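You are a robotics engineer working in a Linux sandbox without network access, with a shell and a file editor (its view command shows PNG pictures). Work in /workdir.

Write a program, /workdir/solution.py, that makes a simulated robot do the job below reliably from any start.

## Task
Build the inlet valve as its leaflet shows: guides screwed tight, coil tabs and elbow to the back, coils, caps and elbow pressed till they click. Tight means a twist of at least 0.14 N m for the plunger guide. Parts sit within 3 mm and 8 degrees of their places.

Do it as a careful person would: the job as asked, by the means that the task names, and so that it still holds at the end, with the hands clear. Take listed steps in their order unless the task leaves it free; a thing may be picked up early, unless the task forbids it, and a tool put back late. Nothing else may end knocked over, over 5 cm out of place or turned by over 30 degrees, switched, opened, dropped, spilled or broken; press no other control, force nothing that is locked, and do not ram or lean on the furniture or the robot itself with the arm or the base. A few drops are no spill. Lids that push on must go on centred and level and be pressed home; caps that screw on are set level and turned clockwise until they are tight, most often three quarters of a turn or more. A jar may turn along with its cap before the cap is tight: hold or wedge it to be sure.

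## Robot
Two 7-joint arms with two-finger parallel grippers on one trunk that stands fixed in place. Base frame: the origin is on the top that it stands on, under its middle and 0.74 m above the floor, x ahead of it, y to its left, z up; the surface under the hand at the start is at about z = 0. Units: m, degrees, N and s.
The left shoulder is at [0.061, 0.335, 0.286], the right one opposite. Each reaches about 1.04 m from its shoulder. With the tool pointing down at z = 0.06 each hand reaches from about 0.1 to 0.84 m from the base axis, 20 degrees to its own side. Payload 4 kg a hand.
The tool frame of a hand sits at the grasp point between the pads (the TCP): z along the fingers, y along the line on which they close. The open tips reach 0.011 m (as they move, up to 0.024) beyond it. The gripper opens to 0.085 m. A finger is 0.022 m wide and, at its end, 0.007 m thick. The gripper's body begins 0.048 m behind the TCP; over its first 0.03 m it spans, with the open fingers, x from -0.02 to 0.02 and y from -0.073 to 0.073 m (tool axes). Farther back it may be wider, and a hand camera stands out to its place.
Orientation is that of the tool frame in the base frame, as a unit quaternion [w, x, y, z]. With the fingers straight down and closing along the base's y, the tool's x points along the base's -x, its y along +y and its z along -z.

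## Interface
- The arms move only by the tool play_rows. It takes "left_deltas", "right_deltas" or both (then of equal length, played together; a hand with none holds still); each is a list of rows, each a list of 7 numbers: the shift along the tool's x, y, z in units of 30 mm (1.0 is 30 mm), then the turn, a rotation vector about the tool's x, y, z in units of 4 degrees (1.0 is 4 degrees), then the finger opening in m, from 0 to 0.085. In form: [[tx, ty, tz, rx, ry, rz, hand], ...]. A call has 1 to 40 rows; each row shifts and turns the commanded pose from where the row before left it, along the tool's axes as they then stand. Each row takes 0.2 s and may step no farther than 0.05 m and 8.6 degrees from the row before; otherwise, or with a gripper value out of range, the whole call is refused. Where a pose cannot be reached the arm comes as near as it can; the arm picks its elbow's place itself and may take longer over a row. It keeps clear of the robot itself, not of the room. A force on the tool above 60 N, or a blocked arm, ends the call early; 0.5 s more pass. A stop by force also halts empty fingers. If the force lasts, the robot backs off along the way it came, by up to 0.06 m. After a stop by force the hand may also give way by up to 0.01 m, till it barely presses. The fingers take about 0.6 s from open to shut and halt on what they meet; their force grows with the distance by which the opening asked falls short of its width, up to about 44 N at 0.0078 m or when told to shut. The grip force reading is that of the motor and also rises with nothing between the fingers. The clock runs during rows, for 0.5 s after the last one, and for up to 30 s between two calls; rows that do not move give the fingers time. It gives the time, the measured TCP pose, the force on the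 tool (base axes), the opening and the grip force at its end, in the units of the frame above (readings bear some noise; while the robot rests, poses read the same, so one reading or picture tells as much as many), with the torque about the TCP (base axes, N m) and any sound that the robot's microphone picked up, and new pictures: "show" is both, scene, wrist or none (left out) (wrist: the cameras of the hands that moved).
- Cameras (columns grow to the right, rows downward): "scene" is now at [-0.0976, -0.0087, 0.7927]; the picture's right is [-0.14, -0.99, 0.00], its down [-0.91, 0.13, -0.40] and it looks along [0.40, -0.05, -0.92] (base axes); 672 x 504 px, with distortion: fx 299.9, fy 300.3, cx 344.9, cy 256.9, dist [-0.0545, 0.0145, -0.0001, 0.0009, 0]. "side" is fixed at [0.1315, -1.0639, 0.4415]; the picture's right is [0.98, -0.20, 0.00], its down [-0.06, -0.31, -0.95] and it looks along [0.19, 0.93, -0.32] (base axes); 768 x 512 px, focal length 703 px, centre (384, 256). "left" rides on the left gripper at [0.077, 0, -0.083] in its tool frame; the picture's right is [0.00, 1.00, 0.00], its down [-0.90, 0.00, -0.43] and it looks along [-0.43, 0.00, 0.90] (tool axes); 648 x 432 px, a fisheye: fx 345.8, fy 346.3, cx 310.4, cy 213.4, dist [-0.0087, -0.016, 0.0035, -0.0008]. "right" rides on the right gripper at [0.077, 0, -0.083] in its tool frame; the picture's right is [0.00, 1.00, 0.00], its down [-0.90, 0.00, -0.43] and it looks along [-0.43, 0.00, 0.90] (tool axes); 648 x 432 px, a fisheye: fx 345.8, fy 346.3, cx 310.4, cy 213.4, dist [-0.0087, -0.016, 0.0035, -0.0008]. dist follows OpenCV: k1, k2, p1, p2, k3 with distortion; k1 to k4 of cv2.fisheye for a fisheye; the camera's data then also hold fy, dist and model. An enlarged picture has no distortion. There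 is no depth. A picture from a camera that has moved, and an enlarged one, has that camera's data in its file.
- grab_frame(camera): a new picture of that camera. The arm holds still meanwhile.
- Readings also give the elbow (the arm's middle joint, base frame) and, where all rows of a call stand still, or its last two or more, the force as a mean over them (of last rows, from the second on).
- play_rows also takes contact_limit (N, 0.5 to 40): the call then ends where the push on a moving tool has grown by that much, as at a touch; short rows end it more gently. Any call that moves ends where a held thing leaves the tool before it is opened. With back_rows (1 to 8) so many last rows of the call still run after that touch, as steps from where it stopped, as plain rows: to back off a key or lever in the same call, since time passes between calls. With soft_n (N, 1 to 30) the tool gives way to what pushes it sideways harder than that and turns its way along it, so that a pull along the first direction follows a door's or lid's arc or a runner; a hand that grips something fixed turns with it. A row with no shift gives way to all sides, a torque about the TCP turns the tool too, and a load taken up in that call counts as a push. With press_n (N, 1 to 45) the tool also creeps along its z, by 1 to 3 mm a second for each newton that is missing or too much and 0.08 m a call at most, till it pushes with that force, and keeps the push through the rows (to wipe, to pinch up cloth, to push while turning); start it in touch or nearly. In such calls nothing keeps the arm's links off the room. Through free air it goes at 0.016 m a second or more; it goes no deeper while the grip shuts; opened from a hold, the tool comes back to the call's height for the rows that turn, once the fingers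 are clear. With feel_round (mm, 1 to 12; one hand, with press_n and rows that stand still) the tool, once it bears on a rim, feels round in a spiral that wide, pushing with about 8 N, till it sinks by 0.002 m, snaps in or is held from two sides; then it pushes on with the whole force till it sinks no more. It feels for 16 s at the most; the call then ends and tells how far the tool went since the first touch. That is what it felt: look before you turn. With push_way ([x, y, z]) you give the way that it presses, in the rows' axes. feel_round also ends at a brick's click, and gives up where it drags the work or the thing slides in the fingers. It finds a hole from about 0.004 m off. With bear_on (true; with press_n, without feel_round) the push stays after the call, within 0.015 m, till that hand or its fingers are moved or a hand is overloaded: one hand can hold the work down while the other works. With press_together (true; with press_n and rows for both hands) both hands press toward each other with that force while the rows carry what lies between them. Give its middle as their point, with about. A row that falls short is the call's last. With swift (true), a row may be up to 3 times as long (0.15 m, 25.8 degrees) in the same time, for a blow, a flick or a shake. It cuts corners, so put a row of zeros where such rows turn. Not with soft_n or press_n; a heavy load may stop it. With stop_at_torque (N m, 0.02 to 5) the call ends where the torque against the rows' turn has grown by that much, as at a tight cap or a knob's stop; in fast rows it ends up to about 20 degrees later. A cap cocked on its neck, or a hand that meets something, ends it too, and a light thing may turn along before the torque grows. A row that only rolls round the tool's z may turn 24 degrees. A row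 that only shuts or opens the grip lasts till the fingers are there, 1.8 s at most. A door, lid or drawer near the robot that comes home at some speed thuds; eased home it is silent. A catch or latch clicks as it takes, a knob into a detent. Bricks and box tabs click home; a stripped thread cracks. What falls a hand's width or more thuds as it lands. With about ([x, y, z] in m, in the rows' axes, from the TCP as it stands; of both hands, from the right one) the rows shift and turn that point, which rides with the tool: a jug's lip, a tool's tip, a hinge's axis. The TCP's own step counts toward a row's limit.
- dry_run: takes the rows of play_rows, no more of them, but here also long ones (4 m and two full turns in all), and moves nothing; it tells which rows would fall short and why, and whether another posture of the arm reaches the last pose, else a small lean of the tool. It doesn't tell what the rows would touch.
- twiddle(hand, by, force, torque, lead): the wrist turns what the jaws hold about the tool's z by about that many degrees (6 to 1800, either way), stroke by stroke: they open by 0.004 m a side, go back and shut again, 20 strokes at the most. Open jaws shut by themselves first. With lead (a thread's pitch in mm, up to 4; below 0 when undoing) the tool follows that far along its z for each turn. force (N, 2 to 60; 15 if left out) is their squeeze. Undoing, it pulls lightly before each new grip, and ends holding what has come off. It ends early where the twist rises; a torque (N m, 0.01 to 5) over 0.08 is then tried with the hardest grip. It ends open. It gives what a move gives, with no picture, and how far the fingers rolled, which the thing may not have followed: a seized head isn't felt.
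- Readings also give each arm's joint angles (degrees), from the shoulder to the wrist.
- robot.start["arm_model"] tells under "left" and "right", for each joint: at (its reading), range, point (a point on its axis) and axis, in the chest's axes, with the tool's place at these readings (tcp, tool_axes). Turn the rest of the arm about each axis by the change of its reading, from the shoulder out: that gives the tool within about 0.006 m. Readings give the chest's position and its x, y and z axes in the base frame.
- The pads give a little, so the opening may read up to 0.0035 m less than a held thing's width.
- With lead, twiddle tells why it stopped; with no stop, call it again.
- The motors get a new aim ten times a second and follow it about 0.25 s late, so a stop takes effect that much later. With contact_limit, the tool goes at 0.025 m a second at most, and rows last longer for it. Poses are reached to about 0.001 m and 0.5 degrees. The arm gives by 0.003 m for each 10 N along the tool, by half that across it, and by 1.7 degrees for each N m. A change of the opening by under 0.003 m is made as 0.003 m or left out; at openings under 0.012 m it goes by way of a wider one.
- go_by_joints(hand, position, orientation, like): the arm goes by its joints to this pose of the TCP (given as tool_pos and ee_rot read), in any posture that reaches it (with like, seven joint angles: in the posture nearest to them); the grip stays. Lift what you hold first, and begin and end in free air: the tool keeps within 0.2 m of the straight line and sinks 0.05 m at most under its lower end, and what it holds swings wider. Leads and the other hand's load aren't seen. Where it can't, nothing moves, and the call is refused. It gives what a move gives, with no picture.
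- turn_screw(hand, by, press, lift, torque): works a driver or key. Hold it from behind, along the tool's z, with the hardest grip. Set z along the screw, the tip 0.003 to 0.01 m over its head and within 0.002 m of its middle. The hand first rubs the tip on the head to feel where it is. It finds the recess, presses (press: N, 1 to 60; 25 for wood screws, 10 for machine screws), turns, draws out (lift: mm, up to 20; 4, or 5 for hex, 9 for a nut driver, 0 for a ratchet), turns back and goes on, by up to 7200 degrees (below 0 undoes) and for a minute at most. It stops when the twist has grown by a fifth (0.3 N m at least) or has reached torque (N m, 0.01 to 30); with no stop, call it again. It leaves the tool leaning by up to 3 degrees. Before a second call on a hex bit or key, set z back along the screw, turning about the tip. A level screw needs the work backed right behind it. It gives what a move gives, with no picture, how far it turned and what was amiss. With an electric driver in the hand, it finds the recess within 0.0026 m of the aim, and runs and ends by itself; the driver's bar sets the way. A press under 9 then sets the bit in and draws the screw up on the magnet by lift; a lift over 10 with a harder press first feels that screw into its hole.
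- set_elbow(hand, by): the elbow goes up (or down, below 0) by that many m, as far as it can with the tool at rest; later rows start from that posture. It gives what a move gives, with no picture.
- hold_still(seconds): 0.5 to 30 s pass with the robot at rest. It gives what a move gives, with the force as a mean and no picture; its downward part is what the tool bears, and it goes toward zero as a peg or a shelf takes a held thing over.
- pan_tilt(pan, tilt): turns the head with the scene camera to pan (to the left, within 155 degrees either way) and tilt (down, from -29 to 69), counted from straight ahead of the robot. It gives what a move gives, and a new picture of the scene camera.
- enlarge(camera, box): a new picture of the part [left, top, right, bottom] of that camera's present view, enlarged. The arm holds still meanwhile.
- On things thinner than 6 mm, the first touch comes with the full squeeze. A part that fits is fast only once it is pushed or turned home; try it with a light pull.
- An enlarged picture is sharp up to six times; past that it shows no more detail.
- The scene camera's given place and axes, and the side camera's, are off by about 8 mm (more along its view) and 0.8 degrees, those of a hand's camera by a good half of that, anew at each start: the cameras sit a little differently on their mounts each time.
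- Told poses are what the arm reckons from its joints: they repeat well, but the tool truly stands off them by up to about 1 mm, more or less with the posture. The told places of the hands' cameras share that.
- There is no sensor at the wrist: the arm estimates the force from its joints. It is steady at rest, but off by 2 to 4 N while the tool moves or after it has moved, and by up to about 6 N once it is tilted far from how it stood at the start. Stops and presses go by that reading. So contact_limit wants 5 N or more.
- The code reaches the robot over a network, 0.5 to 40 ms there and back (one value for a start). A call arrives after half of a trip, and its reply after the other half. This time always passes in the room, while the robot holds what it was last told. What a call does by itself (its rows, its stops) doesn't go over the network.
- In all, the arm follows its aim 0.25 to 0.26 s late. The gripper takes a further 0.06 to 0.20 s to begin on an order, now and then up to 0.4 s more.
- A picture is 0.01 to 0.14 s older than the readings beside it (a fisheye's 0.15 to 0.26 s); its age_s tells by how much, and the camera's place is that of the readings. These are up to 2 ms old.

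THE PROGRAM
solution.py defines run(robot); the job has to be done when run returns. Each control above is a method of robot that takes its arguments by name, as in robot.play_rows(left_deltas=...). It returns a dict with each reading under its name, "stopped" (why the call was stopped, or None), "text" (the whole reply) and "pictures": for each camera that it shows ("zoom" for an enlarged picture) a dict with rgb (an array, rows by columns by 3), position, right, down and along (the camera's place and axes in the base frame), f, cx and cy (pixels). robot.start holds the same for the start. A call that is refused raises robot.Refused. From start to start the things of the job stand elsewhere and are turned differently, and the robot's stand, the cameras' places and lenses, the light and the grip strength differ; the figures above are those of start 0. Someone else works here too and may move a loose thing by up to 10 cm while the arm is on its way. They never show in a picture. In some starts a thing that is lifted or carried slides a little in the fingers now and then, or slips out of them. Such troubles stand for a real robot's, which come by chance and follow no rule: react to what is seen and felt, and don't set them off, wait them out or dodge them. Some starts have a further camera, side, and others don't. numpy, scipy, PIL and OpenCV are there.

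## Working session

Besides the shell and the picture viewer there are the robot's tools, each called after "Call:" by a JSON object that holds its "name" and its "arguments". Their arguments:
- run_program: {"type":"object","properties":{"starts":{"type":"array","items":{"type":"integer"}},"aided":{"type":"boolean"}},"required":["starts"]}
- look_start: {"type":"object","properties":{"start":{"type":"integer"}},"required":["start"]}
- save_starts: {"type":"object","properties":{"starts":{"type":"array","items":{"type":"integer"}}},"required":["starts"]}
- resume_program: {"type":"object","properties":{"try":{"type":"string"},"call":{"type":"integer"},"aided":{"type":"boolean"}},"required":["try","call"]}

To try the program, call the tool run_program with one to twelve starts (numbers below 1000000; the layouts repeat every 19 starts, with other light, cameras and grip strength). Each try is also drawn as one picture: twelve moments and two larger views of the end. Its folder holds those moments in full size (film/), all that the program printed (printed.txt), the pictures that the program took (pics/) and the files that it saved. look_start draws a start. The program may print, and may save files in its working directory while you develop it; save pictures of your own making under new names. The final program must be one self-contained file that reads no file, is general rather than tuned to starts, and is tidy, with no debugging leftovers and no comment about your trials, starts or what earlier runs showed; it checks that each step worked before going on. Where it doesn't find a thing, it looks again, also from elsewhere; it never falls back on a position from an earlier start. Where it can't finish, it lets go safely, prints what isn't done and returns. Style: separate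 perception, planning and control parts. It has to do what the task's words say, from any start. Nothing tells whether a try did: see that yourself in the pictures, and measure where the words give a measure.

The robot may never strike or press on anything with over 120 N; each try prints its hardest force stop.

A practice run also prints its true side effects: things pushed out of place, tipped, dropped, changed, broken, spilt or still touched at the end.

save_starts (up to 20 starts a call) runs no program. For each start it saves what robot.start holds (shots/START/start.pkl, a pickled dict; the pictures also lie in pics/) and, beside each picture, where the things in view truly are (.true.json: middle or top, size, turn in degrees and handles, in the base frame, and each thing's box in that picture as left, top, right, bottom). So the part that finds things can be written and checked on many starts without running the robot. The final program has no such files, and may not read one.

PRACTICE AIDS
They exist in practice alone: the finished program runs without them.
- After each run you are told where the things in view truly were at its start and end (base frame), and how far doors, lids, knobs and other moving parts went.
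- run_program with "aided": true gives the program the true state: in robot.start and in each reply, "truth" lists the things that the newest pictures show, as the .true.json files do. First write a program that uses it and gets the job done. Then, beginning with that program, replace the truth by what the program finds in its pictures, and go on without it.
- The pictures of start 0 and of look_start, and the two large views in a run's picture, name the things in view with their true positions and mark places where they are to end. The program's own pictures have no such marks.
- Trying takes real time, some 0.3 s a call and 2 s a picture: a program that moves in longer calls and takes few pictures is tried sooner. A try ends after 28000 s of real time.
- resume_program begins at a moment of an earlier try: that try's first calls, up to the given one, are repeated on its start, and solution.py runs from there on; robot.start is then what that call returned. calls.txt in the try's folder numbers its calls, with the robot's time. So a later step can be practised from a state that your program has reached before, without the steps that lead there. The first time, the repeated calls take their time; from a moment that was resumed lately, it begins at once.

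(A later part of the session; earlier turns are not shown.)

```bash
cd /workdir; python3 -c "
import numpy, scipy, cv2, PIL; print(numpy.__version__, scipy.__version__, cv2.__version__, PIL.__version__)
try:
    import matplotlib; print('mpl')
except Exception as e: print(e)
for m in ['torch','sklearn','skimage','numba','mujoco']:
    try:
        __import__(m); print(m)
    except Exception as e: print(e)
"; which gcc g++ cc
python3 - <<'E'
import json,glob
for s in range(19):
    T={}
    print('--- start',s)
    t=json.load(open(f'shots/{s}/pics/000_scene.true.json'))['things']
    for x in sorted(t,key=lambda x:x['name']):
        print('  ',x['name'].ljust(16),x['centre'],x['size'],x['yaw'],x['tilt'],x['foot_top_z'])
E
```

```text
2.3.5 1.16.1 4.12.0 12.3.0
No module named 'matplotlib'
No module named 'torch'
No module named 'sklearn'
No module named 'skimage'
No module named 'numba'
mujoco
--- start 0
   blue coil        [0.328, 0.209, 0.027] [0.032, 0.047, 0.032] 95.0 0 [0.011, 0.043]
   blue dust cap    [0.374, -0.148, 0.028] [0.033, 0.033, 0.033] -80.0 0 [0.011, 0.044]
   filter screen    [0.308, 0.066, 0.021] [0.025, 0.025, 0.02] -56.0 0 [0.011, 0.031]
   filter screen    [0.308, -0.409, 0.021] [0.025, 0.025, 0.02] -177.0 0 [0.011, 0.031]
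   outlet elbow     [0.404, -0.092, 0.02] [0.018, 0.041, 0.034] 104.0 90 [0.011, 0.029]
   plunger guide    [0.119, 0.158, 0.014] [0.036, 0.036, 0.058] 165.0 106 [-0.016, 0.043]
   plunger guide    [0.261, -0.227, 0.025] [0.036, 0.036, 0.058] -69.0 107 [0.0, 0.051]
   red coil         [0.22, -0.393, 0.027] [0.032, 0.047, 0.032] 109.0 0 [0.011, 0.043]
   red dust cap     [0.254, 0.081, 0.028] [0.033, 0.033, 0.033] 127.0 0 [0.011, 0.044]
   steel plunger    [0.16, -0.281, 0.015] [0.008, 0.008, 0.03] 48.0 0 [0.0, 0.03]
   steel plunger    [0.329, 0.266, 0.026] [0.008, 0.008, 0.03] -127.0 0 [0.011, 0.041]
   valve body       [0.271, -0.08, 0.034] [0.144, 0.132, 0.046] -90.0 0 [0.011, 0.057]
   valve diaphragm  [0.273, 0.237, 0.019] [0.022, 0.022, 0.015] -95.0 0 [0.011, 0.026]
   valve diaphragm  [0.362, -0.375, 0.019] [0.022, 0.022, 0.015] 84.0 0 [0.011, 0.026]
   valve job board  [0.341, -0.08, 0.017] [0.74, 0.32, 0.033] -90.0 0 [0.0, 0.033]
   valve leaflet    [0.62, -0.374, 0.133] [0.42, 0.193, 0.265] -89.0 0 [0.0, 0.265]
--- start 1
   blue coil        [0.426, -0.041, 0.027] [0.032, 0.047, 0.032] -30.0 0 [0.011, 0.043]
   blue dust cap    [0.299, -0.361, 0.028] [0.033, 0.033, 0.033] -22.0 0 [0.011, 0.044]
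   filter screen    [0.31, 0.276, 0.021] [0.025, 0.025, 0.02] 25.0 0 [0.011, 0.031]
   filter screen    [0.401, -0.225, 0.021] [0.025, 0.025, 0.02] 7.0 0 [0.011, 0.031]
   outlet elbow     [0.451, 0.134, 0.02] [0.018, 0.041, 0.034] 69.0 90 [0.011, 0.029]
   plunger guide    [0.26, 0.122, 0.025] [0.036, 0.036, 0.058] -3.0 107 [0.0, 0.051]
   plunger guide    [0.282, -0.172, 0.025] [0.036, 0.036, 0.058] -88.0 107 [0.0, 0.051]
   red coil         [0.15, -0.317, 0.016] [0.032, 0.047, 0.032] 99.0 0 [0.0, 0.032]
   red dust cap     [0.164, 0.111, 0.017] [0.033, 0.033, 0.033] 57.0 0 [0.0, 0.033]
   steel plunger    [0.166, -0.135, 0.004] [0.008, 0.008, 0.03] -90.0 90 [-0.001, 0.009]
   steel plunger    [0.312, 0.22, 0.026] [0.008, 0.008, 0.03] -29.0 0 [0.011, 0.041]
   valve body       [0.271, -0.03, 0.034] [0.144, 0.132, 0.046] -90.0 0 [0.011, 0.057]
   valve diaphragm  [0.259, 0.273, 0.019] [0.022, 0.022, 0.015] -165.0 0 [0.011, 0.026]
   valve diaphragm  [0.333, -0.13, 0.019] [0.022, 0.022, 0.015] 8.0 0 [0.011, 0.026]
   valve job board  [0.341, -0.03, 0.017] [0.74, 0.32, 0.033] -90.0 0 [0.0, 0.033]
   valve leaflet    [0.617, -0.287, 0.133] [0.42, 0.193, 0.265] -90.0 0 [0.0, 0.265]
--- start 2
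   blue coil        [0.432, 0.058, 0.027] [0.032, 0.047, 0.032] 117.0 0 [0.011, 0.043]
   blue dust cap    [0.286, -0.178, 0.028] [0.033, 0.033, 0.033] -42.0 0 [0.011, 0.044]
   filter screen    [0.433, 0.241, 0.021] [0.025, 0.025, 0.02] -36.0 0 [0.011, 0.031]
   filter screen    [0.335, -0.262, 0.021] [0.025, 0.025, 0.02] 90.0 0 [0.011, 0.031]
   outlet elbow     [0.398, 0.141, 0.02] [0.018, 0.041, 0.034] -120.0 90 [0.011, 0.029]
   plunger guide    [0.161, 0.151, 0.014] [0.036, 0.036, 0.058] 113.0 106 [-0.016, 0.043]
   plunger guide    [0.107, -0.136, 0.014] [0.036, 0.036, 0.058] 22.0 106 [-0.016, 0.043]
   red coil         [0.276, -0.059, 0.027] [0.032, 0.047, 0.032] -166.0 0 [0.011, 0.043]
   red dust cap     [0.237, 0.211, 0.028] [0.033, 0.033, 0.033] -80.0 0 [0.011, 0.044]
   steel plunger    [0.149, 0.035, 0.015] [0.008, 0.008, 0.03] 160.0 0 [0.0, 0.03]
   steel plunger    [0.29, 0.403, 0.026] [0.008, 0.008, 0.03] -8.0 0 [0.011, 0.041]
   valve body       [0.271, 0.07, 0.034] [0.144, 0.132, 0.046] -90.0 0 [0.011, 0.057]
   valve diaphragm  [0.137, 0.24, 0.008] [0.022, 0.022, 0.015] -95.0 0 [0.0, 0.015]
   valve diaphragm  [0.367, -0.092, 0.019] [0.022, 0.022, 0.015] -50.0 0 [0.011, 0.026]
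   valve job board  [0.341, 0.07, 0.017] [0.74, 0.32, 0.033] -90.0 0 [0.0, 0.033]
   valve leaflet    [0.62, -0.196, 0.133] [0.42, 0.193, 0.265] -90.0 0 [0.0, 0.265]
--- start 3
   blue coil        [0.293, 0.33, 0.027] [0.032, 0.047, 0.032] -164.0 0 [0.011, 0.043]
   blue dust cap    [0.352, -0.115, 0.028] [0.033, 0.033, 0.033] -96.0 0 [0.011, 0.044]
   filter screen    [0.387, 0.05, 0.021] [0.025, 0.025, 0.02] -52.0 0 [0.011, 0.031]
   filter screen    [0.403, -0.058, 0.021] [0.025, 0.025, 0.02] -140.0 0 [0.011, 0.031]
   outlet elbow     [0.367, 0.279, 0.02] [0.018, 0.041, 0.034] -60.0 90 [0.011, 0.029]
   plunger guide    [0.154, 0.23, 0.014] [0.036, 0.036, 0.058] 50.0 107 [-0.011, 0.04]
   plunger guide    [0.114, -0.16, 0.014] [0.036, 0.036, 0.058] -139.0 106 [-0.018, 0.046]
   red coil         [0.282, -0.116, 0.027] [0.032, 0.047, 0.032] 171.0 0 [0.011, 0.043]
   red dust cap     [0.13, 0.117, 0.017] [0.033, 0.033, 0.033] -56.0 0 [0.0, 0.033]
   steel plunger    [0.264, -0.269, 0.026] [0.008, 0.008, 0.03] -109.0 0 [0.011, 0.041]
   steel plunger    [0.394, 0.108, 0.026] [0.008, 0.008, 0.03] 83.0 0 [0.011, 0.041]
   valve body       [0.271, 0.02, 0.034] [0.144, 0.132, 0.046] -90.0 0 [0.011, 0.057]
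   valve diaphragm  [0.165, -0.065, 0.008] [0.022, 0.022, 0.015] -124.0 0 [0.0, 0.015]
   valve diaphragm  [0.346, -0.249, 0.019] [0.022, 0.022, 0.015] 145.0 0 [0.011, 0.026]
   valve job board  [0.341, 0.02, 0.017] [0.74, 0.32, 0.033] -90.0 0 [0.0, 0.033]
   valve leaflet    [0.611, -0.25, 0.133] [0.42, 0.193, 0.265] -90.0 0 [0.0, 0.265]
--- start 4
   blue coil        [0.406, -0.034, 0.027] [0.032, 0.047, 0.032] -59.0 0 [0.011, 0.043]
   blue dust cap    [0.365, -0.392, 0.028] [0.033, 0.033, 0.033] -89.0 0 [0.011, 0.044]
   filter screen    [0.331, 0.229, 0.021] [0.025, 0.025, 0.02] 74.0 0 [0.011, 0.031]
   filter screen    [0.425, -0.195, 0.021] [0.025, 0.025, 0.02] 79.0 0 [0.011, 0.031]
   outlet elbow     [0.399, 0.122, 0.02] [0.018, 0.041, 0.034] 131.0 90 [0.011, 0.029]
   plunger guide    [0.141, 0.248, 0.014] [0.036, 0.036, 0.058] 127.0 107 [-0.011, 0.04]
   plunger guide    [0.144, -0.42, 0.014] [0.036, 0.036, 0.058] 152.0 106 [-0.011, 0.039]
   red coil         [0.15, -0.217, 0.016] [0.032, 0.047, 0.032] 119.0 0 [0.0, 0.032]
   red dust cap     [0.14, -0.09, 0.017] [0.033, 0.033, 0.033] -8.0 0 [0.0, 0.033]
   steel plunger    [0.233, 0.069, 0.026] [0.008, 0.008, 0.03] 141.0 0 [0.011, 0.041]
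   steel plunger    [0.37, 0.022, 0.026] [0.008, 0.008, 0.03] -159.0 0 [0.011, 0.041]
   valve body       [0.271, -0.08, 0.034] [0.144, 0.132, 0.046] -90.0 0 [0.011, 0.057]
   valve diaphragm  [0.174, 0.175, 0.013] [0.022, 0.022, 0.015] -89.0 47 [-0.001, 0.026]
   valve diaphragm  [0.288, -0.344, 0.019] [0.022, 0.022, 0.015] 66.0 0 [0.011, 0.026]
   valve job board  [0.341, -0.08, 0.017] [0.74, 0.32, 0.033] -90.0 0 [0.0, 0.033]
   valve leaflet    [0.615, -0.328, 0.133] [0.42, 0.193, 0.265] -91.0 0 [0.0, 0.265]
--- start 5
   blue coil        [0.365, 0.203, 0.027] [0.032, 0.047, 0.032] 127.0 0 [0.011, 0.043]
   blue dust cap    [0.346, -0.395, 0.028] [0.033, 0.033, 0.033] 136.0 0 [0.011, 0.044]
   filter screen    [0.399, 0.028, 0.021] [0.025, 0.025, 0.02] -121.0 0 [0.011, 0.031]
   filter screen    [0.376, -0.31, 0.021] [0.025, 0.025, 0.02] -121.0 0 [0.011, 0.031]
   outlet elbow     [0.374, 0.138, 0.02] [0.018, 0.041, 0.034] -44.0 90 [0.011, 0.029]
   plunger guide    [0.165, 0.014, 0.018] [0.036, 0.036, 0.058] -115.0 90 [-0.005, 0.04]
   plunger guide    [0.137, -0.134, 0.014] [0.036, 0.036, 0.058] -160.0 106 [-0.016, 0.043]
   red coil         [0.147, -0.396, 0.016] [0.032, 0.047, 0.032] 150.0 0 [0.0, 0.032]
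   red dust cap     [0.152, -0.014, 0.017] [0.033, 0.033, 0.033] -90.0 0 [0.0, 0.033]
   steel plunger    [0.155, -0.209, 0.015] [0.008, 0.008, 0.03] 81.0 0 [0.0, 0.03]
   steel plunger    [0.311, 0.27, 0.026] [0.008, 0.008, 0.03] 65.0 0 [0.011, 0.041]
   valve body       [0.271, -0.08, 0.034] [0.144, 0.132, 0.046] -90.0 0 [0.011, 0.057]
   valve diaphragm  [0.192, -0.206, 0.019] [0.022, 0.022, 0.015] 35.0 0 [0.011, 0.026]
   valve diaphragm  [0.375, -0.212, 0.019] [0.022, 0.022, 0.015] 109.0 0 [0.011, 0.026]
   valve job board  [0.341, -0.08, 0.017] [0.74, 0.32, 0.033] -90.0 0 [0.0, 0.033]
   valve leaflet    [0.617, -0.347, 0.133] [0.42, 0.193, 0.265] -92.0 0 [0.0, 0.265]
--- start 6
   blue coil        [0.375, 0.297, 0.027] [0.032, 0.047, 0.032] 103.0 0 [0.011, 0.043]
   blue dust cap    [0.342, -0.273, 0.028] [0.033, 0.033, 0.033] -96.0 0 [0.011, 0.044]
   filter screen    [0.446, 0.154, 0.021] [0.025, 0.025, 0.02] -159.0 0 [0.011, 0.031]
   filter screen    [0.389, -0.229, 0.021] [0.025, 0.025, 0.02] -121.0 0 [0.011, 0.031]
   outlet elbow     [0.391, 0.225, 0.02] [0.018, 0.041, 0.034] 114.0 90 [0.011, 0.029]
   plunger guide    [0.159, 0.076, 0.014] [0.036, 0.036, 0.058] -53.0 107 [-0.011, 0.04]
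   plunger guide    [0.18, -0.264, 0.018] [0.036, 0.036, 0.058] -11.0 91 [0.0, 0.036]
   red coil         [0.153, -0.12, 0.016] [0.032, 0.047, 0.032] 175.0 0 [0.0, 0.032]
   red dust cap     [0.129, 0.185, 0.017] [0.033, 0.033, 0.033] -7.0 0 [0.0, 0.033]
   steel plunger    [0.149, 0.001, 0.015] [0.008, 0.008, 0.03] 28.0 0 [0.0, 0.03]
   steel plunger    [0.29, 0.111, 0.026] [0.008, 0.008, 0.03] -15.0 0 [0.011, 0.041]
   valve body       [0.271, 0.02, 0.034] [0.144, 0.132, 0.046] -90.0 0 [0.011, 0.057]
   valve diaphragm  [0.185, 0.244, 0.019] [0.022, 0.022, 0.015] 172.0 0 [0.011, 0.026]
   valve diaphragm  [0.374, -0.093, 0.019] [0.022, 0.022, 0.015] 12.0 0 [0.011, 0.026]
   valve job board  [0.341, 0.02, 0.017] [0.74, 0.32, 0.033] -90.0 0 [0.0, 0.033]
   valve leaflet    [0.621, -0.253, 0.133] [0.42, 0.193, 0.265] -90.0 0 [0.0, 0.265]
--- start 7
   blue coil        [0.386, 0.165, 0.027] [0.032, 0.047, 0.032] 41.0 0 [0.011, 0.043]
   blue dust cap    [0.287, -0.396, 0.028] [0.033, 0.033, 0.033] 113.0 0 [0.011, 0.044]
   filter screen    [0.407, -0.013, 0.021] [0.025, 0.025, 0.02] -130.0 0 [0.011, 0.031]
   filter screen    [0.335, -0.221, 0.021] [0.025, 0.025, 0.02] -47.0 0 [0.011, 0.031]
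   outlet elbow     [0.376, -0.071, 0.02] [0.018, 0.041, 0.034] -106.0 90 [0.011, 0.029]
   plunger guide    [0.142, 0.199, 0.014] [0.036, 0.036, 0.058] -152.0 106 [-0.011, 0.039]
   plunger guide    [0.138, -0.16, 0.014] [0.036, 0.036, 0.058] -109.0 106 [-0.016, 0.043]
   red coil         [0.152, -0.342, 0.016] [0.032, 0.047, 0.032] -139.0 0 [0.0, 0.032]
   red dust cap     [0.185, 0.253, 0.028] [0.033, 0.033, 0.033] -115.0 0 [0.011, 0.044]
   steel plunger    [0.222, -0.263, 0.026] [0.008, 0.008, 0.03] -127.0 0 [0.011, 0.041]
   steel plunger    [0.462, 0.063, 0.026] [0.008, 0.008, 0.03] -178.0 0 [0.011, 0.041]
   valve body       [0.271, -0.08, 0.034] [0.144, 0.132, 0.046] -90.0 0 [0.011, 0.057]
   valve diaphragm  [0.13, -0.019, 0.008] [0.022, 0.022, 0.015] -164.0 0 [0.0, 0.015]
   valve diaphragm  [0.372, -0.312, 0.019] [0.022, 0.022, 0.015] 13.0 0 [0.011, 0.026]
   valve job board  [0.341, -0.08, 0.017] [0.74, 0.32, 0.033] -90.0 0 [0.0, 0.033]
   valve leaflet    [0.621, -0.342, 0.133] [0.42, 0.193, 0.265] -91.0 0 [0.0, 0.265]
--- start 8
   blue coil        [0.38, -0.048, 0.027] [0.032, 0.047, 0.032] -83.0 0 [0.011, 0.043]
   blue dust cap    [0.381, -0.287, 0.028] [0.033, 0.033, 0.033] 69.0 0 [0.011, 0.044]
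   filter screen    [0.379, 0.18, 0.021] [0.025, 0.025, 0.02] 97.0 0 [0.011, 0.031]
   filter screen    [0.385, -0.225, 0.021] [0.025, 0.025, 0.02] 177.0 0 [0.011, 0.031]
   outlet elbow     [0.358, 0.013, 0.02] [0.018, 0.041, 0.034] -105.0 90 [0.011, 0.029]
   plunger guide    [0.183, 0.133, 0.018] [0.036, 0.036, 0.058] 87.0 90 [-0.005, 0.04]
   plunger guide    [0.255, -0.273, 0.025] [0.036, 0.036, 0.058] 112.0 106 [-0.005, 0.054]
   red coil         [0.197, -0.36, 0.027] [0.032, 0.047, 0.032] 44.0 0 [0.011, 0.043]
   red dust cap     [0.149, 0.273, 0.017] [0.033, 0.033, 0.033] -166.0 0 [0.0, 0.033]
   steel plunger    [0.242, 0.151, 0.026] [0.008, 0.008, 0.03] -154.0 0 [0.011, 0.041]
   steel plunger    [0.375, 0.289, 0.026] [0.008, 0.008, 0.03] -75.0 0 [0.011, 0.041]
   valve body       [0.271, -0.03, 0.034] [0.144, 0.132, 0.046] -90.0 0 [0.011, 0.057]
   valve diaphragm  [0.165, 0.018, 0.008] [0.022, 0.022, 0.015] 85.0 0 [0.0, 0.015]
   valve diaphragm  [0.305, -0.319, 0.019] [0.022, 0.022, 0.015] -45.0 0 [0.011, 0.026]
   valve job board  [0.341, -0.03, 0.017] [0.74, 0.32, 0.033] -90.0 0 [0.0, 0.033]
   valve leaflet    [0.611, -0.3, 0.133] [0.42, 0.193, 0.265] -90.0 0 [0.0, 0.265]
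--- start 9
   blue coil        [0.416, 0.093, 0.027] [0.032, 0.047, 0.032] 167.0 0 [0.011, 0.043]
   blue dust cap    [0.388, -0.26, 0.028] [0.033, 0.033, 0.033] 43.0 0 [0.011, 0.044]
   filter screen    [0.319, 0.173, 0.021] [0.025, 0.025, 0.02] 77.0 0 [0.011, 0.031]
   filter screen    [0.417, -0.066, 0.021] [0.025, 0.025, 0.02] -169.0 0 [0.011, 0.031]
   outlet elbow     [0.374, 0.297, 0.02] [0.018, 0.041, 0.034] 171.0 90 [0.011, 0.029]
   plunger guide    [0.165, 0.313, 0.014] [0.036, 0.036, 0.058] -125.0 106 [-0.016, 0.043]
   plunger guide    [0.175, -0.299, 0.021] [0.036, 0.036, 0.058] -179.0 124 [-0.01, 0.052]
   red coil         [0.155, -0.031, 0.016] [0.032, 0.047, 0.032] -38.0 0 [0.0, 0.032]
   red dust cap     [0.144, 0.175, 0.016] [0.033, 0.033, 0.033] 101.0 89 [-0.007, 0.039]
   steel plunger    [0.165, -0.104, 0.004] [0.008, 0.008, 0.03] 88.0 90 [-0.002, 0.01]
   steel plunger    [0.336, 0.236, 0.026] [0.008, 0.008, 0.03] -64.0 0 [0.011, 0.041]
   valve body       [0.271, 0.02, 0.034] [0.144, 0.132, 0.046] -90.0 0 [0.011, 0.057]
   valve diaphragm  [0.16, 0.251, 0.009] [0.022, 0.022, 0.015] 105.0 109 [-0.008, 0.026]
   valve diaphragm  [0.379, -0.171, 0.019] [0.022, 0.022, 0.015] 169.0 0 [0.011, 0.026]
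   valve job board  [0.341, 0.02, 0.017] [0.74, 0.32, 0.033] -90.0 0 [0.0, 0.033]
   valve leaflet    [0.611, -0.25, 0.133] [0.42, 0.193, 0.265] -90.0 0 [0.0, 0.265]
--- start 10
   blue coil        [0.431, 0.291, 0.027] [0.032, 0.047, 0.032] 179.0 0 [0.011, 0.043]
   blue dust cap    [0.415, -0.024, 0.028] [0.033, 0.033, 0.033] -111.0 0 [0.011, 0.044]
   filter screen    [0.31, 0.321, 0.021] [0.025, 0.025, 0.02] -92.0 0 [0.011, 0.031]
   filter screen    [0.349, -0.256, 0.021] [0.025, 0.025, 0.02] 146.0 0 [0.011, 0.031]
   outlet elbow     [0.311, 0.26, 0.02] [0.018, 0.041, 0.034] -140.0 90 [0.011, 0.029]
   plunger guide    [0.239, 0.386, 0.025] [0.036, 0.036, 0.058] -113.0 106 [-0.005, 0.054]
   plunger guide    [0.143, 0.001, 0.014] [0.036, 0.036, 0.058] -158.0 106 [-0.018, 0.046]
   red coil         [0.266, -0.205, 0.027] [0.032, 0.047, 0.032] -42.0 0 [0.011, 0.043]
   red dust cap     [0.146, 0.328, 0.016] [0.033, 0.033, 0.033] 84.0 90 [-0.006, 0.039]
   steel plunger    [0.169, -0.16, 0.015] [0.008, 0.008, 0.03] 84.0 0 [0.0, 0.03]
   steel plunger    [0.364, 0.277, 0.026] [0.008, 0.008, 0.03] 24.0 0 [0.011, 0.041]
   valve body       [0.271, 0.07, 0.034] [0.144, 0.132, 0.046] -90.0 0 [0.011, 0.057]
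   valve diaphragm  [0.151, 0.28, 0.009] [0.022, 0.022, 0.015] 84.0 108 [-0.006, 0.024]
   valve diaphragm  [0.364, -0.096, 0.019] [0.022, 0.022, 0.015] -104.0 0 [0.011, 0.026]
   valve job board  [0.341, 0.07, 0.017] [0.74, 0.32, 0.033] -90.0 0 [0.0, 0.033]
   valve leaflet    [0.617, -0.19, 0.133] [0.42, 0.193, 0.265] -90.0 0 [0.0, 0.265]
--- start 11
   blue coil        [0.438, 0.111, 0.027] [0.032, 0.047, 0.032] -50.0 0 [0.011, 0.043]
   blue dust cap    [0.351, -0.232, 0.028] [0.033, 0.033, 0.033] 167.0 0 [0.011, 0.044]
   filter screen    [0.401, 0.195, 0.021] [0.025, 0.025, 0.02] 5.0 0 [0.011, 0.031]
   filter screen    [0.3, -0.085, 0.021] [0.025, 0.025, 0.02] -173.0 0 [0.011, 0.031]
   outlet elbow     [0.412, 0.046, 0.02] [0.018, 0.041, 0.034] -161.0 90 [0.011, 0.029]
   plunger guide    [0.125, 0.07, 0.014] [0.036, 0.036, 0.058] 158.0 106 [-0.016, 0.043]
   plunger guide    [0.141, -0.021, 0.014] [0.036, 0.036, 0.058] -67.0 106 [-0.016, 0.043]
   red coil         [0.275, -0.17, 0.027] [0.032, 0.047, 0.032] 93.0 0 [0.011, 0.043]
   red dust cap     [0.153, 0.383, 0.016] [0.033, 0.033, 0.033] 91.0 90 [-0.006, 0.039]
   steel plunger    [0.265, 0.231, 0.026] [0.008, 0.008, 0.03] -42.0 0 [0.011, 0.041]
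   steel plunger    [0.349, 0.353, 0.026] [0.008, 0.008, 0.03] -100.0 0 [0.011, 0.041]
   valve body       [0.271, 0.07, 0.034] [0.144, 0.132, 0.046] -90.0 0 [0.011, 0.057]
   valve diaphragm  [0.144, 0.312, 0.008] [0.022, 0.022, 0.015] 26.0 0 [0.0, 0.015]
   valve diaphragm  [0.365, -0.115, 0.019] [0.022, 0.022, 0.015] -77.0 0 [0.011, 0.026]
   valve job board  [0.341, 0.07, 0.017] [0.74, 0.32, 0.033] -90.0 0 [0.0, 0.033]
   valve leaflet    [0.621, -0.179, 0.133] [0.42, 0.193, 0.265] -90.0 0 [0.0, 0.265]
--- start 12
   blue coil        [0.381, 0.26, 0.027] [0.032, 0.047, 0.032] -8.0 0 [0.011, 0.043]
   blue dust cap    [0.366, -0.217, 0.028] [0.033, 0.033, 0.033] -113.0 0 [0.011, 0.044]
   filter screen    [0.369, 0.045, 0.021] [0.025, 0.025, 0.02] 10.0 0 [0.011, 0.031]
   filter screen    [0.389, -0.083, 0.021] [0.025, 0.025, 0.02] 107.0 0 [0.011, 0.031]
   outlet elbow     [0.407, 0.163, 0.02] [0.018, 0.041, 0.034] -61.0 90 [0.011, 0.029]
   plunger guide    [0.229, 0.205, 0.025] [0.036, 0.036, 0.058] 135.0 106 [-0.005, 0.054]
   plunger guide    [0.108, -0.236, 0.014] [0.036, 0.036, 0.058] -69.0 106 [-0.016, 0.043]
   red coil         [0.288, -0.089, 0.027] [0.032, 0.047, 0.032] -85.0 0 [0.011, 0.043]
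   red dust cap     [0.14, 0.267, 0.017] [0.033, 0.033, 0.033] -27.0 0 [0.0, 0.033]
   steel plunger    [0.185, -0.119, 0.026] [0.008, 0.008, 0.03] 150.0 0 [0.011, 0.041]
   steel plunger    [0.356, 0.006, 0.026] [0.008, 0.008, 0.03] -131.0 0 [0.011, 0.041]
   valve body       [0.271, 0.02, 0.034] [0.144, 0.132, 0.046] -90.0 0 [0.011, 0.057]
   valve diaphragm  [0.162, 0.03, 0.008] [0.022, 0.022, 0.015] 114.0 0 [0.0, 0.015]
   valve diaphragm  [0.363, -0.157, 0.019] [0.022, 0.022, 0.015] -68.0 0 [0.011, 0.026]
   valve job board  [0.341, 0.02, 0.017] [0.74, 0.32, 0.033] -90.0 0 [0.0, 0.033]
   valve leaflet    [0.617, -0.274, 0.133] [0.42, 0.193, 0.265] -89.0 0 [0.0, 0.265]
--- start 13
   blue coil        [0.357, 0.35, 0.027] [0.032, 0.047, 0.032] 10.0 0 [0.011, 0.043]
   blue dust cap    [0.353, -0.242, 0.028] [0.033, 0.033, 0.033] 18.0 0 [0.011, 0.044]
   filter screen    [0.366, 0.267, 0.021] [0.025, 0.025, 0.02] -23.0 0 [0.011, 0.031]
   filter screen    [0.306, -0.32, 0.021] [0.025, 0.025, 0.02] -51.0 0 [0.011, 0.031]
   outlet elbow     [0.427, 0.194, 0.02] [0.018, 0.041, 0.034] -97.0 90 [0.011, 0.029]
   plunger guide    [0.172, 0.334, 0.018] [0.036, 0.036, 0.058] -55.0 91 [0.0, 0.036]
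   plunger guide    [0.171, -0.24, 0.018] [0.036, 0.036, 0.058] 147.0 90 [-0.005, 0.04]
   red coil         [0.235, -0.193, 0.027] [0.032, 0.047, 0.032] -108.0 0 [0.011, 0.043]
   red dust cap     [0.134, -0.045, 0.017] [0.033, 0.033, 0.033] 148.0 0 [0.0, 0.033]
   steel plunger    [0.152, 0.087, 0.015] [0.008, 0.008, 0.03] 105.0 0 [0.0, 0.03]
   steel plunger    [0.383, 0.199, 0.026] [0.008, 0.008, 0.03] -151.0 0 [0.011, 0.041]
   valve body       [0.271, 0.02, 0.034] [0.144, 0.132, 0.046] -90.0 0 [0.011, 0.057]
   valve diaphragm  [0.217, 0.212, 0.019] [0.022, 0.022, 0.015] -103.0 0 [0.011, 0.026]
   valve diaphragm  [0.305, -0.228, 0.019] [0.022, 0.022, 0.015] -96.0 0 [0.011, 0.026]
   valve job board  [0.341, 0.02, 0.017] [0.74, 0.32, 0.033] -90.0 0 [0.0, 0.033]
   valve leaflet    [0.611, -0.25, 0.133] [0.42, 0.193, 0.265] -90.0 0 [0.0, 0.265]
--- start 14
   blue coil        [0.427, -0.079, 0.027] [0.032, 0.047, 0.032] 168.0 0 [0.011, 0.043]
   blue dust cap    [0.413, -0.17, 0.028] [0.033, 0.033, 0.033] 107.0 0 [0.011, 0.044]
   filter screen    [0.4, 0.16, 0.021] [0.025, 0.025, 0.02] -16.0 0 [0.011, 0.031]
   filter screen    [0.31, -0.279, 0.021] [0.025, 0.025, 0.02] -165.0 0 [0.011, 0.031]
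   outlet elbow     [0.424, 0.011, 0.02] [0.018, 0.041, 0.034] -37.0 90 [0.011, 0.029]
   plunger guide    [0.149, 0.172, 0.014] [0.036, 0.036, 0.058] -16.0 107 [-0.011, 0.04]
   plunger guide    [0.161, -0.037, 0.014] [0.036, 0.036, 0.058] 106.0 106 [-0.016, 0.043]
   red coil         [0.152, -0.169, 0.016] [0.032, 0.047, 0.032] -66.0 0 [0.0, 0.032]
   red dust cap     [0.263, 0.257, 0.028] [0.033, 0.033, 0.033] 152.0 0 [0.011, 0.044]
   steel plunger    [0.154, 0.092, 0.015] [0.008, 0.008, 0.03] -60.0 0 [0.0, 0.03]
   steel plunger    [0.319, 0.055, 0.026] [0.008, 0.008, 0.03] 94.0 0 [0.011, 0.041]
   valve body       [0.271, -0.08, 0.034] [0.144, 0.132, 0.046] -90.0 0 [0.011, 0.057]
   valve diaphragm  [0.205, 0.102, 0.019] [0.022, 0.022, 0.015] -77.0 0 [0.011, 0.026]
   valve diaphragm  [0.332, -0.359, 0.019] [0.022, 0.022, 0.015] 77.0 0 [0.011, 0.026]
   valve job board  [0.341, -0.08, 0.017] [0.74, 0.32, 0.033] -90.0 0 [0.0, 0.033]
   valve leaflet    [0.611, -0.35, 0.133] [0.42, 0.193, 0.265] -90.0 0 [0.0, 0.265]
--- start 15
   blue coil        [0.408, -0.05, 0.027] [0.032, 0.047, 0.032] -59.0 0 [0.011, 0.043]
   blue dust cap    [0.424, -0.158, 0.028] [0.033, 0.033, 0.033] 176.0 0 [0.011, 0.044]
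   filter screen    [0.465, 0.048, 0.021] [0.025, 0.025, 0.02] 48.0 0 [0.011, 0.031]
   filter screen    [0.331, -0.198, 0.021] [0.025, 0.025, 0.02] 2.0 0 [0.011, 0.031]
   outlet elbow     [0.386, 0.135, 0.02] [0.018, 0.041, 0.034] -38.0 90 [0.011, 0.029]
   plunger guide    [0.128, 0.153, 0.014] [0.036, 0.036, 0.058] 159.0 106 [-0.016, 0.043]
   plunger guide    [0.175, -0.417, 0.018] [0.036, 0.036, 0.058] -20.0 91 [0.0, 0.036]
   red coil         [0.142, -0.309, 0.013] [0.032, 0.047, 0.032] 107.0 90 [-0.009, 0.035]
   red dust cap     [0.212, 0.24, 0.028] [0.033, 0.033, 0.033] -92.0 0 [0.011, 0.044]
   steel plunger    [0.261, -0.342, 0.026] [0.008, 0.008, 0.03] -158.0 0 [0.011, 0.041]
   steel plunger    [0.416, -0.119, 0.026] [0.008, 0.008, 0.03] 121.0 0 [0.011, 0.041]
   valve body       [0.271, -0.08, 0.034] [0.144, 0.132, 0.046] -90.0 0 [0.011, 0.057]
   valve diaphragm  [0.202, 0.117, 0.019] [0.022, 0.022, 0.015] 168.0 0 [0.011, 0.026]
   valve diaphragm  [0.287, -0.384, 0.019] [0.022, 0.022, 0.015] -44.0 0 [0.011, 0.026]
   valve job board  [0.341, -0.08, 0.017] [0.74, 0.32, 0.033] -90.0 0 [0.0, 0.033]
   valve leaflet    [0.611, -0.35, 0.133] [0.42, 0.193, 0.265] -90.0 0 [0.0, 0.265]
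--- start 16
   blue coil        [0.314, 0.319, 0.027] [0.032, 0.047, 0.032] 166.0 0 [0.011, 0.043]
   blue dust cap    [0.433, -0.05, 0.028] [0.033, 0.033, 0.033] -42.0 0 [0.011, 0.044]
   filter screen    [0.383, 0.039, 0.021] [0.025, 0.025, 0.02] 162.0 0 [0.011, 0.031]
   filter screen    [0.31, -0.168, 0.021] [0.025, 0.025, 0.02] -73.0 0 [0.011, 0.031]
   outlet elbow     [0.376, 0.293, 0.02] [0.018, 0.041, 0.034] -47.0 90 [0.011, 0.029]
   plunger guide    [0.116, 0.188, 0.014] [0.036, 0.036, 0.058] 63.0 106 [-0.018, 0.046]
   plunger guide    [0.142, -0.112, 0.014] [0.036, 0.036, 0.058] -138.0 106 [-0.016, 0.043]
   red coil         [0.237, -0.303, 0.027] [0.032, 0.047, 0.032] -61.0 0 [0.011, 0.043]
   red dust cap     [0.279, 0.145, 0.028] [0.033, 0.033, 0.033] -21.0 0 [0.011, 0.044]
   steel plunger    [0.131, 0.099, 0.015] [0.008, 0.008, 0.03] 21.0 0 [0.0, 0.03]
   steel plunger    [0.334, 0.232, 0.026] [0.008, 0.008, 0.03] -70.0 0 [0.011, 0.041]
   valve body       [0.271, 0.02, 0.034] [0.144, 0.132, 0.046] -90.0 0 [0.011, 0.057]
   valve diaphragm  [0.203, -0.113, 0.019] [0.022, 0.022, 0.015] 93.0 0 [0.011, 0.026]
   valve diaphragm  [0.339, -0.304, 0.019] [0.022, 0.022, 0.015] 0.0 0 [0.011, 0.026]
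   valve job board  [0.341, 0.02, 0.017] [0.74, 0.32, 0.033] -90.0 0 [0.0, 0.033]
   valve leaflet    [0.616, -0.226, 0.133] [0.42, 0.193, 0.265] -89.0 0 [0.0, 0.265]
--- start 17
   blue coil        [0.415, -0.069, 0.027] [0.032, 0.047, 0.032] 124.0 0 [0.011, 0.043]
   blue dust cap    [0.394, -0.276, 0.028] [0.033, 0.033, 0.033] 60.0 0 [0.011, 0.044]
   filter screen    [0.455, 0.04, 0.021] [0.025, 0.025, 0.02] -62.0 0 [0.011, 0.031]
   filter screen    [0.339, -0.409, 0.021] [0.025, 0.025, 0.02] -147.0 0 [0.011, 0.031]
   outlet elbow     [0.323, 0.24, 0.02] [0.018, 0.041, 0.034] -176.0 90 [0.011, 0.029]
   plunger guide    [0.243, 0.248, 0.027] [0.036, 0.036, 0.058] 82.0 101 [0.004, 0.05]
   plunger guide    [0.285, -0.263, 0.025] [0.036, 0.036, 0.058] -38.0 107 [0.0, 0.051]
   red coil         [0.148, -0.213, 0.016] [0.032, 0.047, 0.032] 101.0 44 [-0.012, 0.044]
   red dust cap     [0.237, 0.059, 0.028] [0.033, 0.033, 0.033] 171.0 0 [0.011, 0.044]
   steel plunger    [0.128, -0.096, 0.015] [0.008, 0.008, 0.03] 137.0 0 [0.0, 0.03]
   steel plunger    [0.318, 0.132, 0.026] [0.008, 0.008, 0.03] 73.0 0 [0.011, 0.041]
   valve body       [0.271, -0.08, 0.034] [0.144, 0.132, 0.046] -90.0 0 [0.011, 0.057]
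   valve diaphragm  [0.136, 0.191, 0.008] [0.022, 0.022, 0.015] -83.0 0 [0.0, 0.015]
   valve diaphragm  [0.296, -0.416, 0.019] [0.022, 0.022, 0.015] -91.0 0 [0.011, 0.026]
   valve job board  [0.341, -0.08, 0.017] [0.74, 0.32, 0.033] -90.0 0 [0.0, 0.033]
   valve leaflet    [0.611, -0.35, 0.133] [0.42, 0.193, 0.265] -90.0 0 [0.0, 0.265]
--- start 18
   blue coil        [0.441, 0.208, 0.027] [0.032, 0.047, 0.032] -157.0 0 [0.011, 0.043]
   blue dust cap    [0.361, -0.164, 0.028] [0.033, 0.033, 0.033] 3.0 0 [0.011, 0.044]
   filter screen    [0.408, 0.345, 0.021] [0.025, 0.025, 0.02] 34.0 0 [0.011, 0.031]
   filter screen    [0.346, -0.019, 0.021] [0.025, 0.025, 0.02] 172.0 0 [0.011, 0.031]
   outlet elbow     [0.439, 0.128, 0.02] [0.018, 0.041, 0.034] -41.0 90 [0.011, 0.029]
   plunger guide    [0.171, 0.155, 0.018] [0.036, 0.036, 0.058] 48.0 91 [0.0, 0.036]
   plunger guide    [0.258, -0.214, 0.025] [0.036, 0.036, 0.058] 7.0 107 [0.0, 0.051]
   red coil         [0.266, -0.152, 0.027] [0.032, 0.047, 0.032] -78.0 0 [0.011, 0.043]
   red dust cap     [0.135, 0.257, 0.017] [0.033, 0.033, 0.033] 165.0 0 [0.0, 0.033]
   steel plunger    [0.153, -0.198, 0.015] [0.008, 0.008, 0.03] -105.0 0 [0.0, 0.03]
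   steel plunger    [0.314, 0.452, 0.026] [0.008, 0.008, 0.03] -56.0 0 [0.011, 0.041]
   valve body       [0.271, 0.12, 0.034] [0.144, 0.132, 0.046] -90.0 0 [0.011, 0.057]
   valve diaphragm  [0.141, -0.034, 0.008] [0.022, 0.022, 0.015] -2.0 0 [0.0, 0.015]
   valve diaphragm  [0.401, 0.018, 0.019] [0.022, 0.022, 0.015] 130.0 0 [0.011, 0.026]
   valve job board  [0.341, 0.12, 0.017] [0.74, 0.32, 0.033] -90.0 0 [0.0, 0.033]
   valve leaflet    [0.615, -0.15, 0.133] [0.42, 0.193, 0.265] -89.0 0 [0.0, 0.265]which: no gcc in (/usr/local/sbin:/usr/local/bin:/usr/sbin:/usr/bin:/sbin:/bin)
which: no g++ in (/usr/local/sbin:/usr/local/bin:/usr/sbin:/usr/bin:/sbin:/bin)
which: no cc in (/usr/local/sbin:/usr/local/bin:/usr/sbin:/usr/bin:/sbin:/bin)
```

```bash
cd /workdir; python3 - <<'E'
import cv2,numpy as np
ims=[cv2.imread(f'shots/{s}/pics/000_scene.png') for s in range(19)]
print([i.shape for i in ims])
for k in range(2):
    sub=ims[k*9:k*9+9]
    cv2.imwrite(f'pics/m{k}.png',np.vstack([np.hstack(sub[r*3:r*3+3]) for r in range(3)]))
E
```

```text
[(504, 672, 3), (504, 672, 3), (504, 672, 3), (504, 672, 3), (504, 672, 3), (504, 672, 3), (504, 672, 3), (504, 672, 3), (504, 672, 3), (504, 672, 3), (504, 672, 3), (504, 672, 3), (504, 672, 3), (504, 672, 3), (504, 672, 3), (504, 672, 3), (504, 672, 3), (504, 672, 3), (504, 672, 3)]
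```

View /workdir/pics/m0.png

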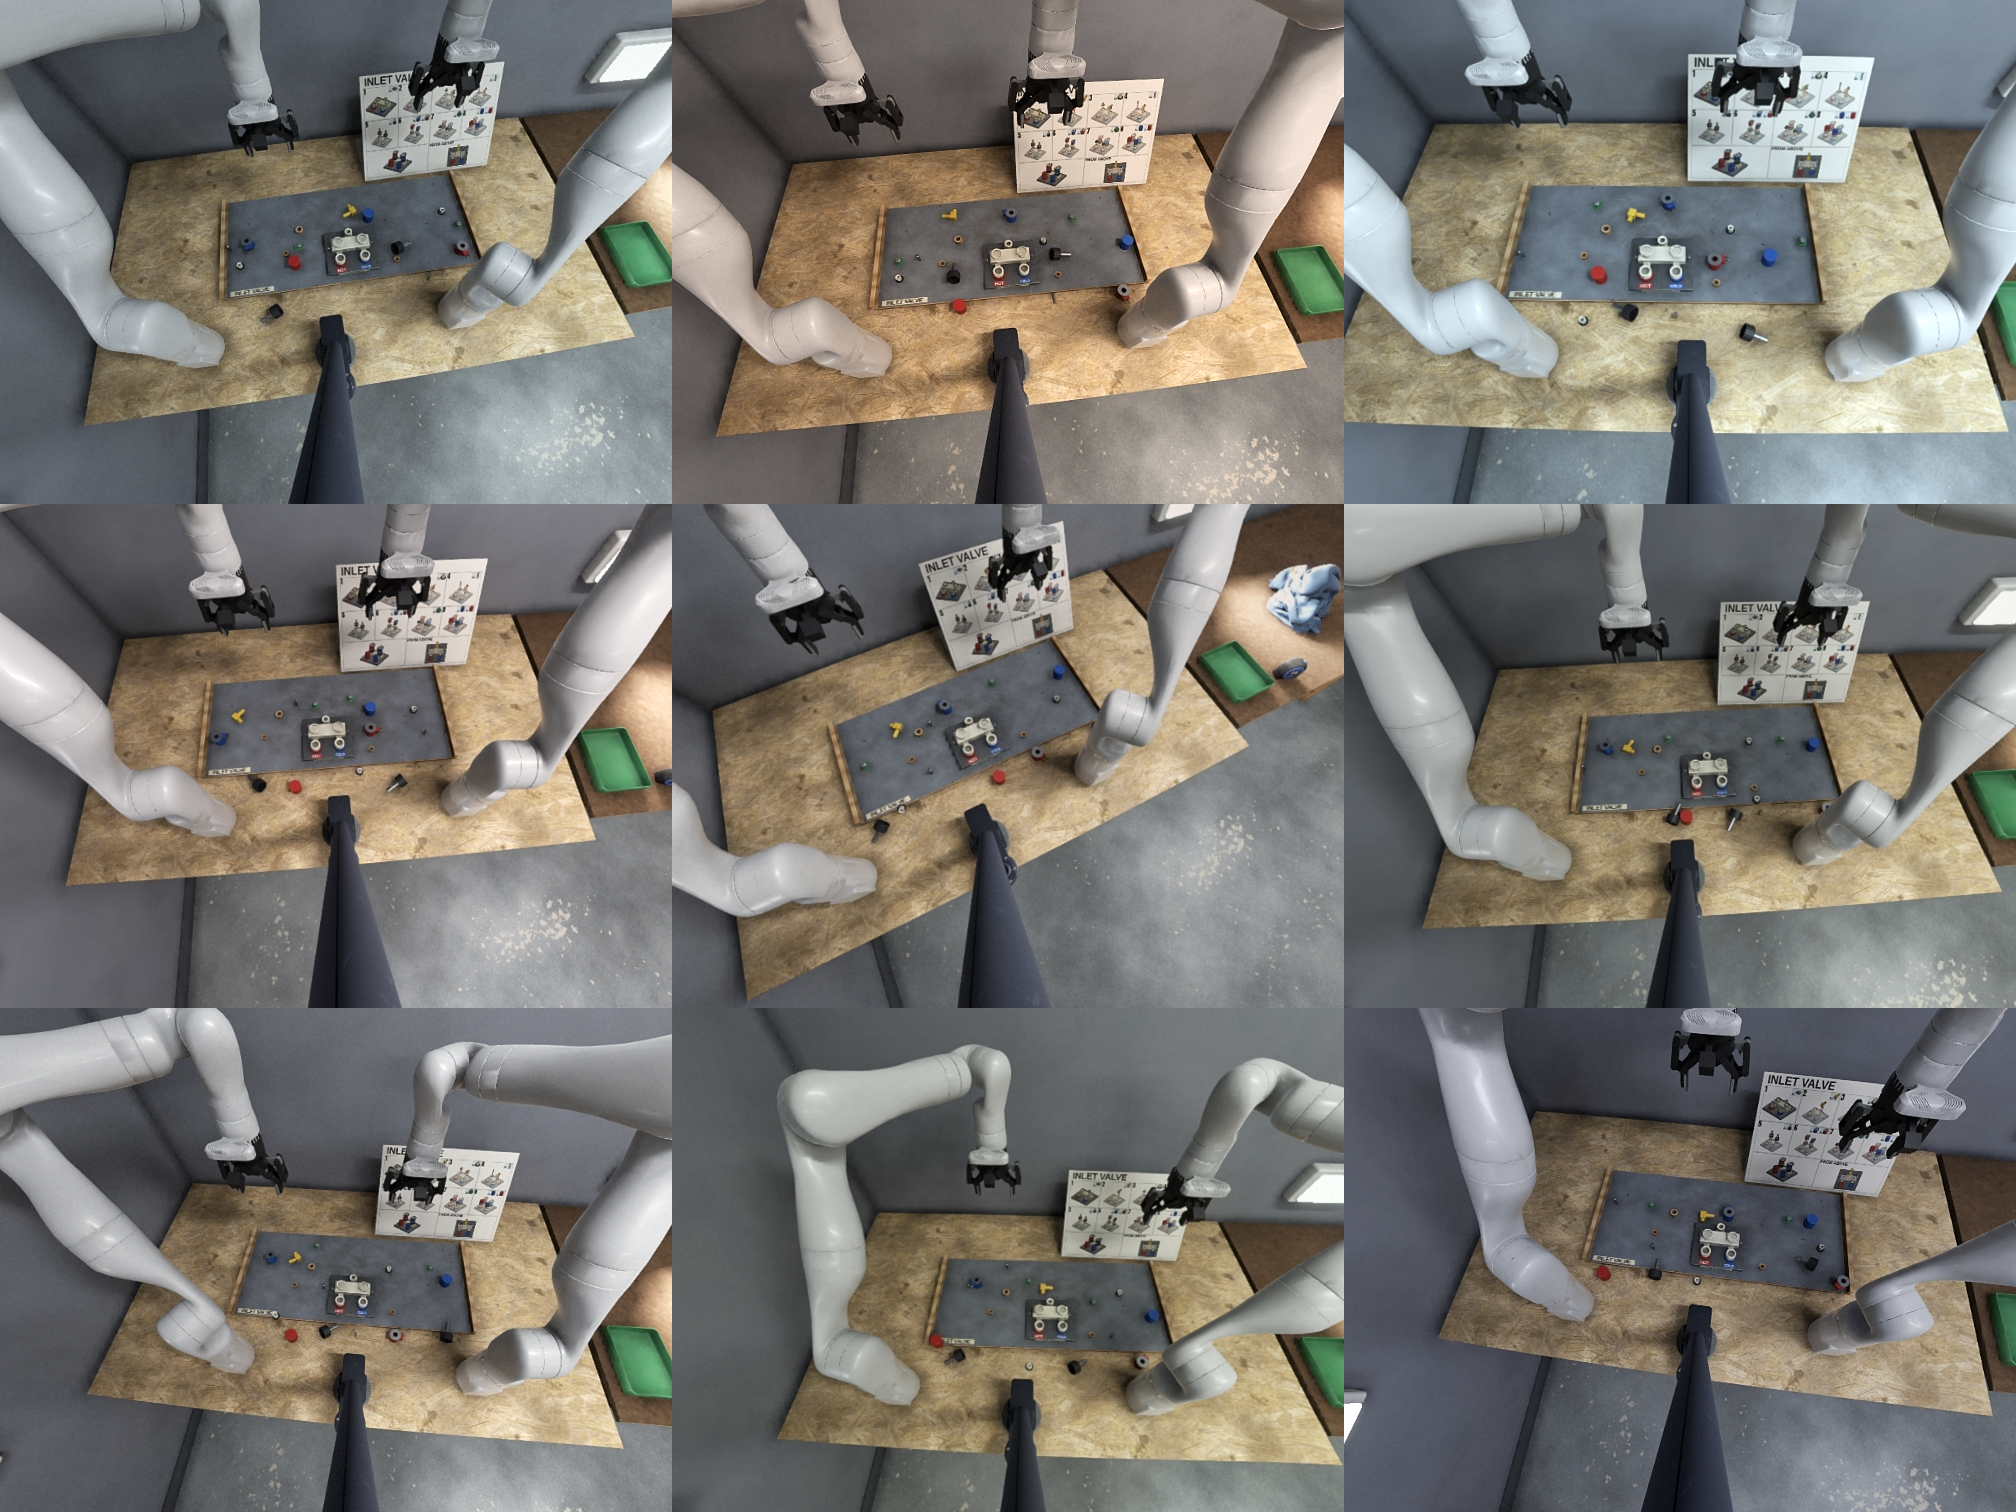

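Call:
{"name": "look_start", "arguments": {"start": 9}}

```text
t: 0.0
left_tool_pos: [0.5135, 0.3547, 0.2623]
left_ee_rot: [-0.001, 0.001, 1.0, 0.001]
left_ft_force: [-0.2, 0.0, 0.2]
left_wrist_torque: [-0.01, -0.03, 0.0]
left_width: 0.085
left_grasp_force: 0.0
left_joint angles: [38.0, 33.3, 68.1, 88.8, -31.2, 79.2, -147.1]
left_elbow: [0.2519, 0.1922, 0.634]
right_tool_pos: [0.3741, -0.0359, 0.3031]
right_ee_rot: [-0.001, 0.0, 1.0, -0.001]
right_ft_force: [-0.1, -0.1, -0.3]
right_wrist_torque: [0.01, -0.03, 0.0]
right_width: 0.085
right_grasp_force: 0.1
right_joint angles: [37.6, 17.7, -7.4, 86.2, 2.3, 76.4, 134.8]
right_elbow: [0.164, -0.2571, 0.6871]
chest position: [-0.0001, -0.0, 0.2858]
chest axes: [[1.0, 0.0, 0.0], [0.0, 1.0, 0.0], [0.0, 0.0, 1.0]]
head pan, tilt: [-1.3, 64.9]
pictures: runs/002_start9/pics/000_scene.png, runs/002_start9/pics/000_right.png, runs/002_start9/pics/000_left.png, runs/002_start9/pics/000_side.png
```

```bash
cd /workdir; cat > solution.py <<'E'
import numpy as np, cv2, pickle
from scipy.spatial.transform import Rotation as Rot

def pose(r, hand):
    q = r[hand+'_ee_rot']
    return np.array(r[hand+'_tool_pos']), Rot.from_quat([q[1],q[2],q[3],q[0]]).as_matrix()

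def rows_to(p,R,p1,R1,w,step=0.045,ang=8):
    rv = Rot.from_matrix(R.T@R1).as_rotvec()
    n = max(1,int(np.ceil(max(np.linalg.norm(p1-p)/step, np.degrees(np.linalg.norm(rv))/ang))))
    out=[]
    for i in range(n):
        Ri = R@Rot.from_rotvec(rv*i/n).as_matrix()
        out.append(list(Ri.T@(p1-p)/n/0.03)+list(np.degrees(rv)/n/4)+[w])
    return [[float(x) for x in r] for r in out]
DOWN=np.diag([-1.,1,-1])
def run(robot):
    r=robot.start
    print(r.get('truth'))
    p,R=pose(r,'right')
    r=robot.play_rows(right_deltas=rows_to(p,R,np.array([0.35,-0.6,0.35]),DOWN,0.085),show='both')
    print(r['text']); print(r.keys())
    r=robot.enlarge(camera='scene',box=[354,55,510,185]); print(r['text']); print(r.keys()); print({k:v for k,v in r['pictures']['zoom'].items() if k!='rgb'}, r['pictures']['zoom']['rgb'].shape)
    for b in ([358,65,434,122],[428,60,506,118],[358,105,434,162],[424,100,500,157],[358,130,434,187],[420,125,496,182],[315,220,390,280]):
        r=robot.enlarge(camera='scene',box=b)
    r=robot.hold_still(seconds=0.5)
    # wrist camera facing the leaflet
    for (y,z) in ((-0.374,0.25),):
        p,R=pose(r,'right')
        R1=Rot.from_euler('y',-25,degrees=True).as_matrix()@DOWN
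        r=robot.play_rows(right_deltas=rows_to(p,R,np.array([0.36,y,z]),R1,0.085),show='wrist')
        print(r['text'])
        for b in ([100,20,550,320],[100,20,330,170],[320,20,550,170],[100,150,330,300],[320,150,550,300]):
            r2=robot.enlarge(camera='right',box=b)
            print({k:v for k,v in r2['pictures']['zoom'].items() if k!='rgb'}, r2['pictures']['zoom']['rgb'].shape)
E
```

```text
(no output)
```

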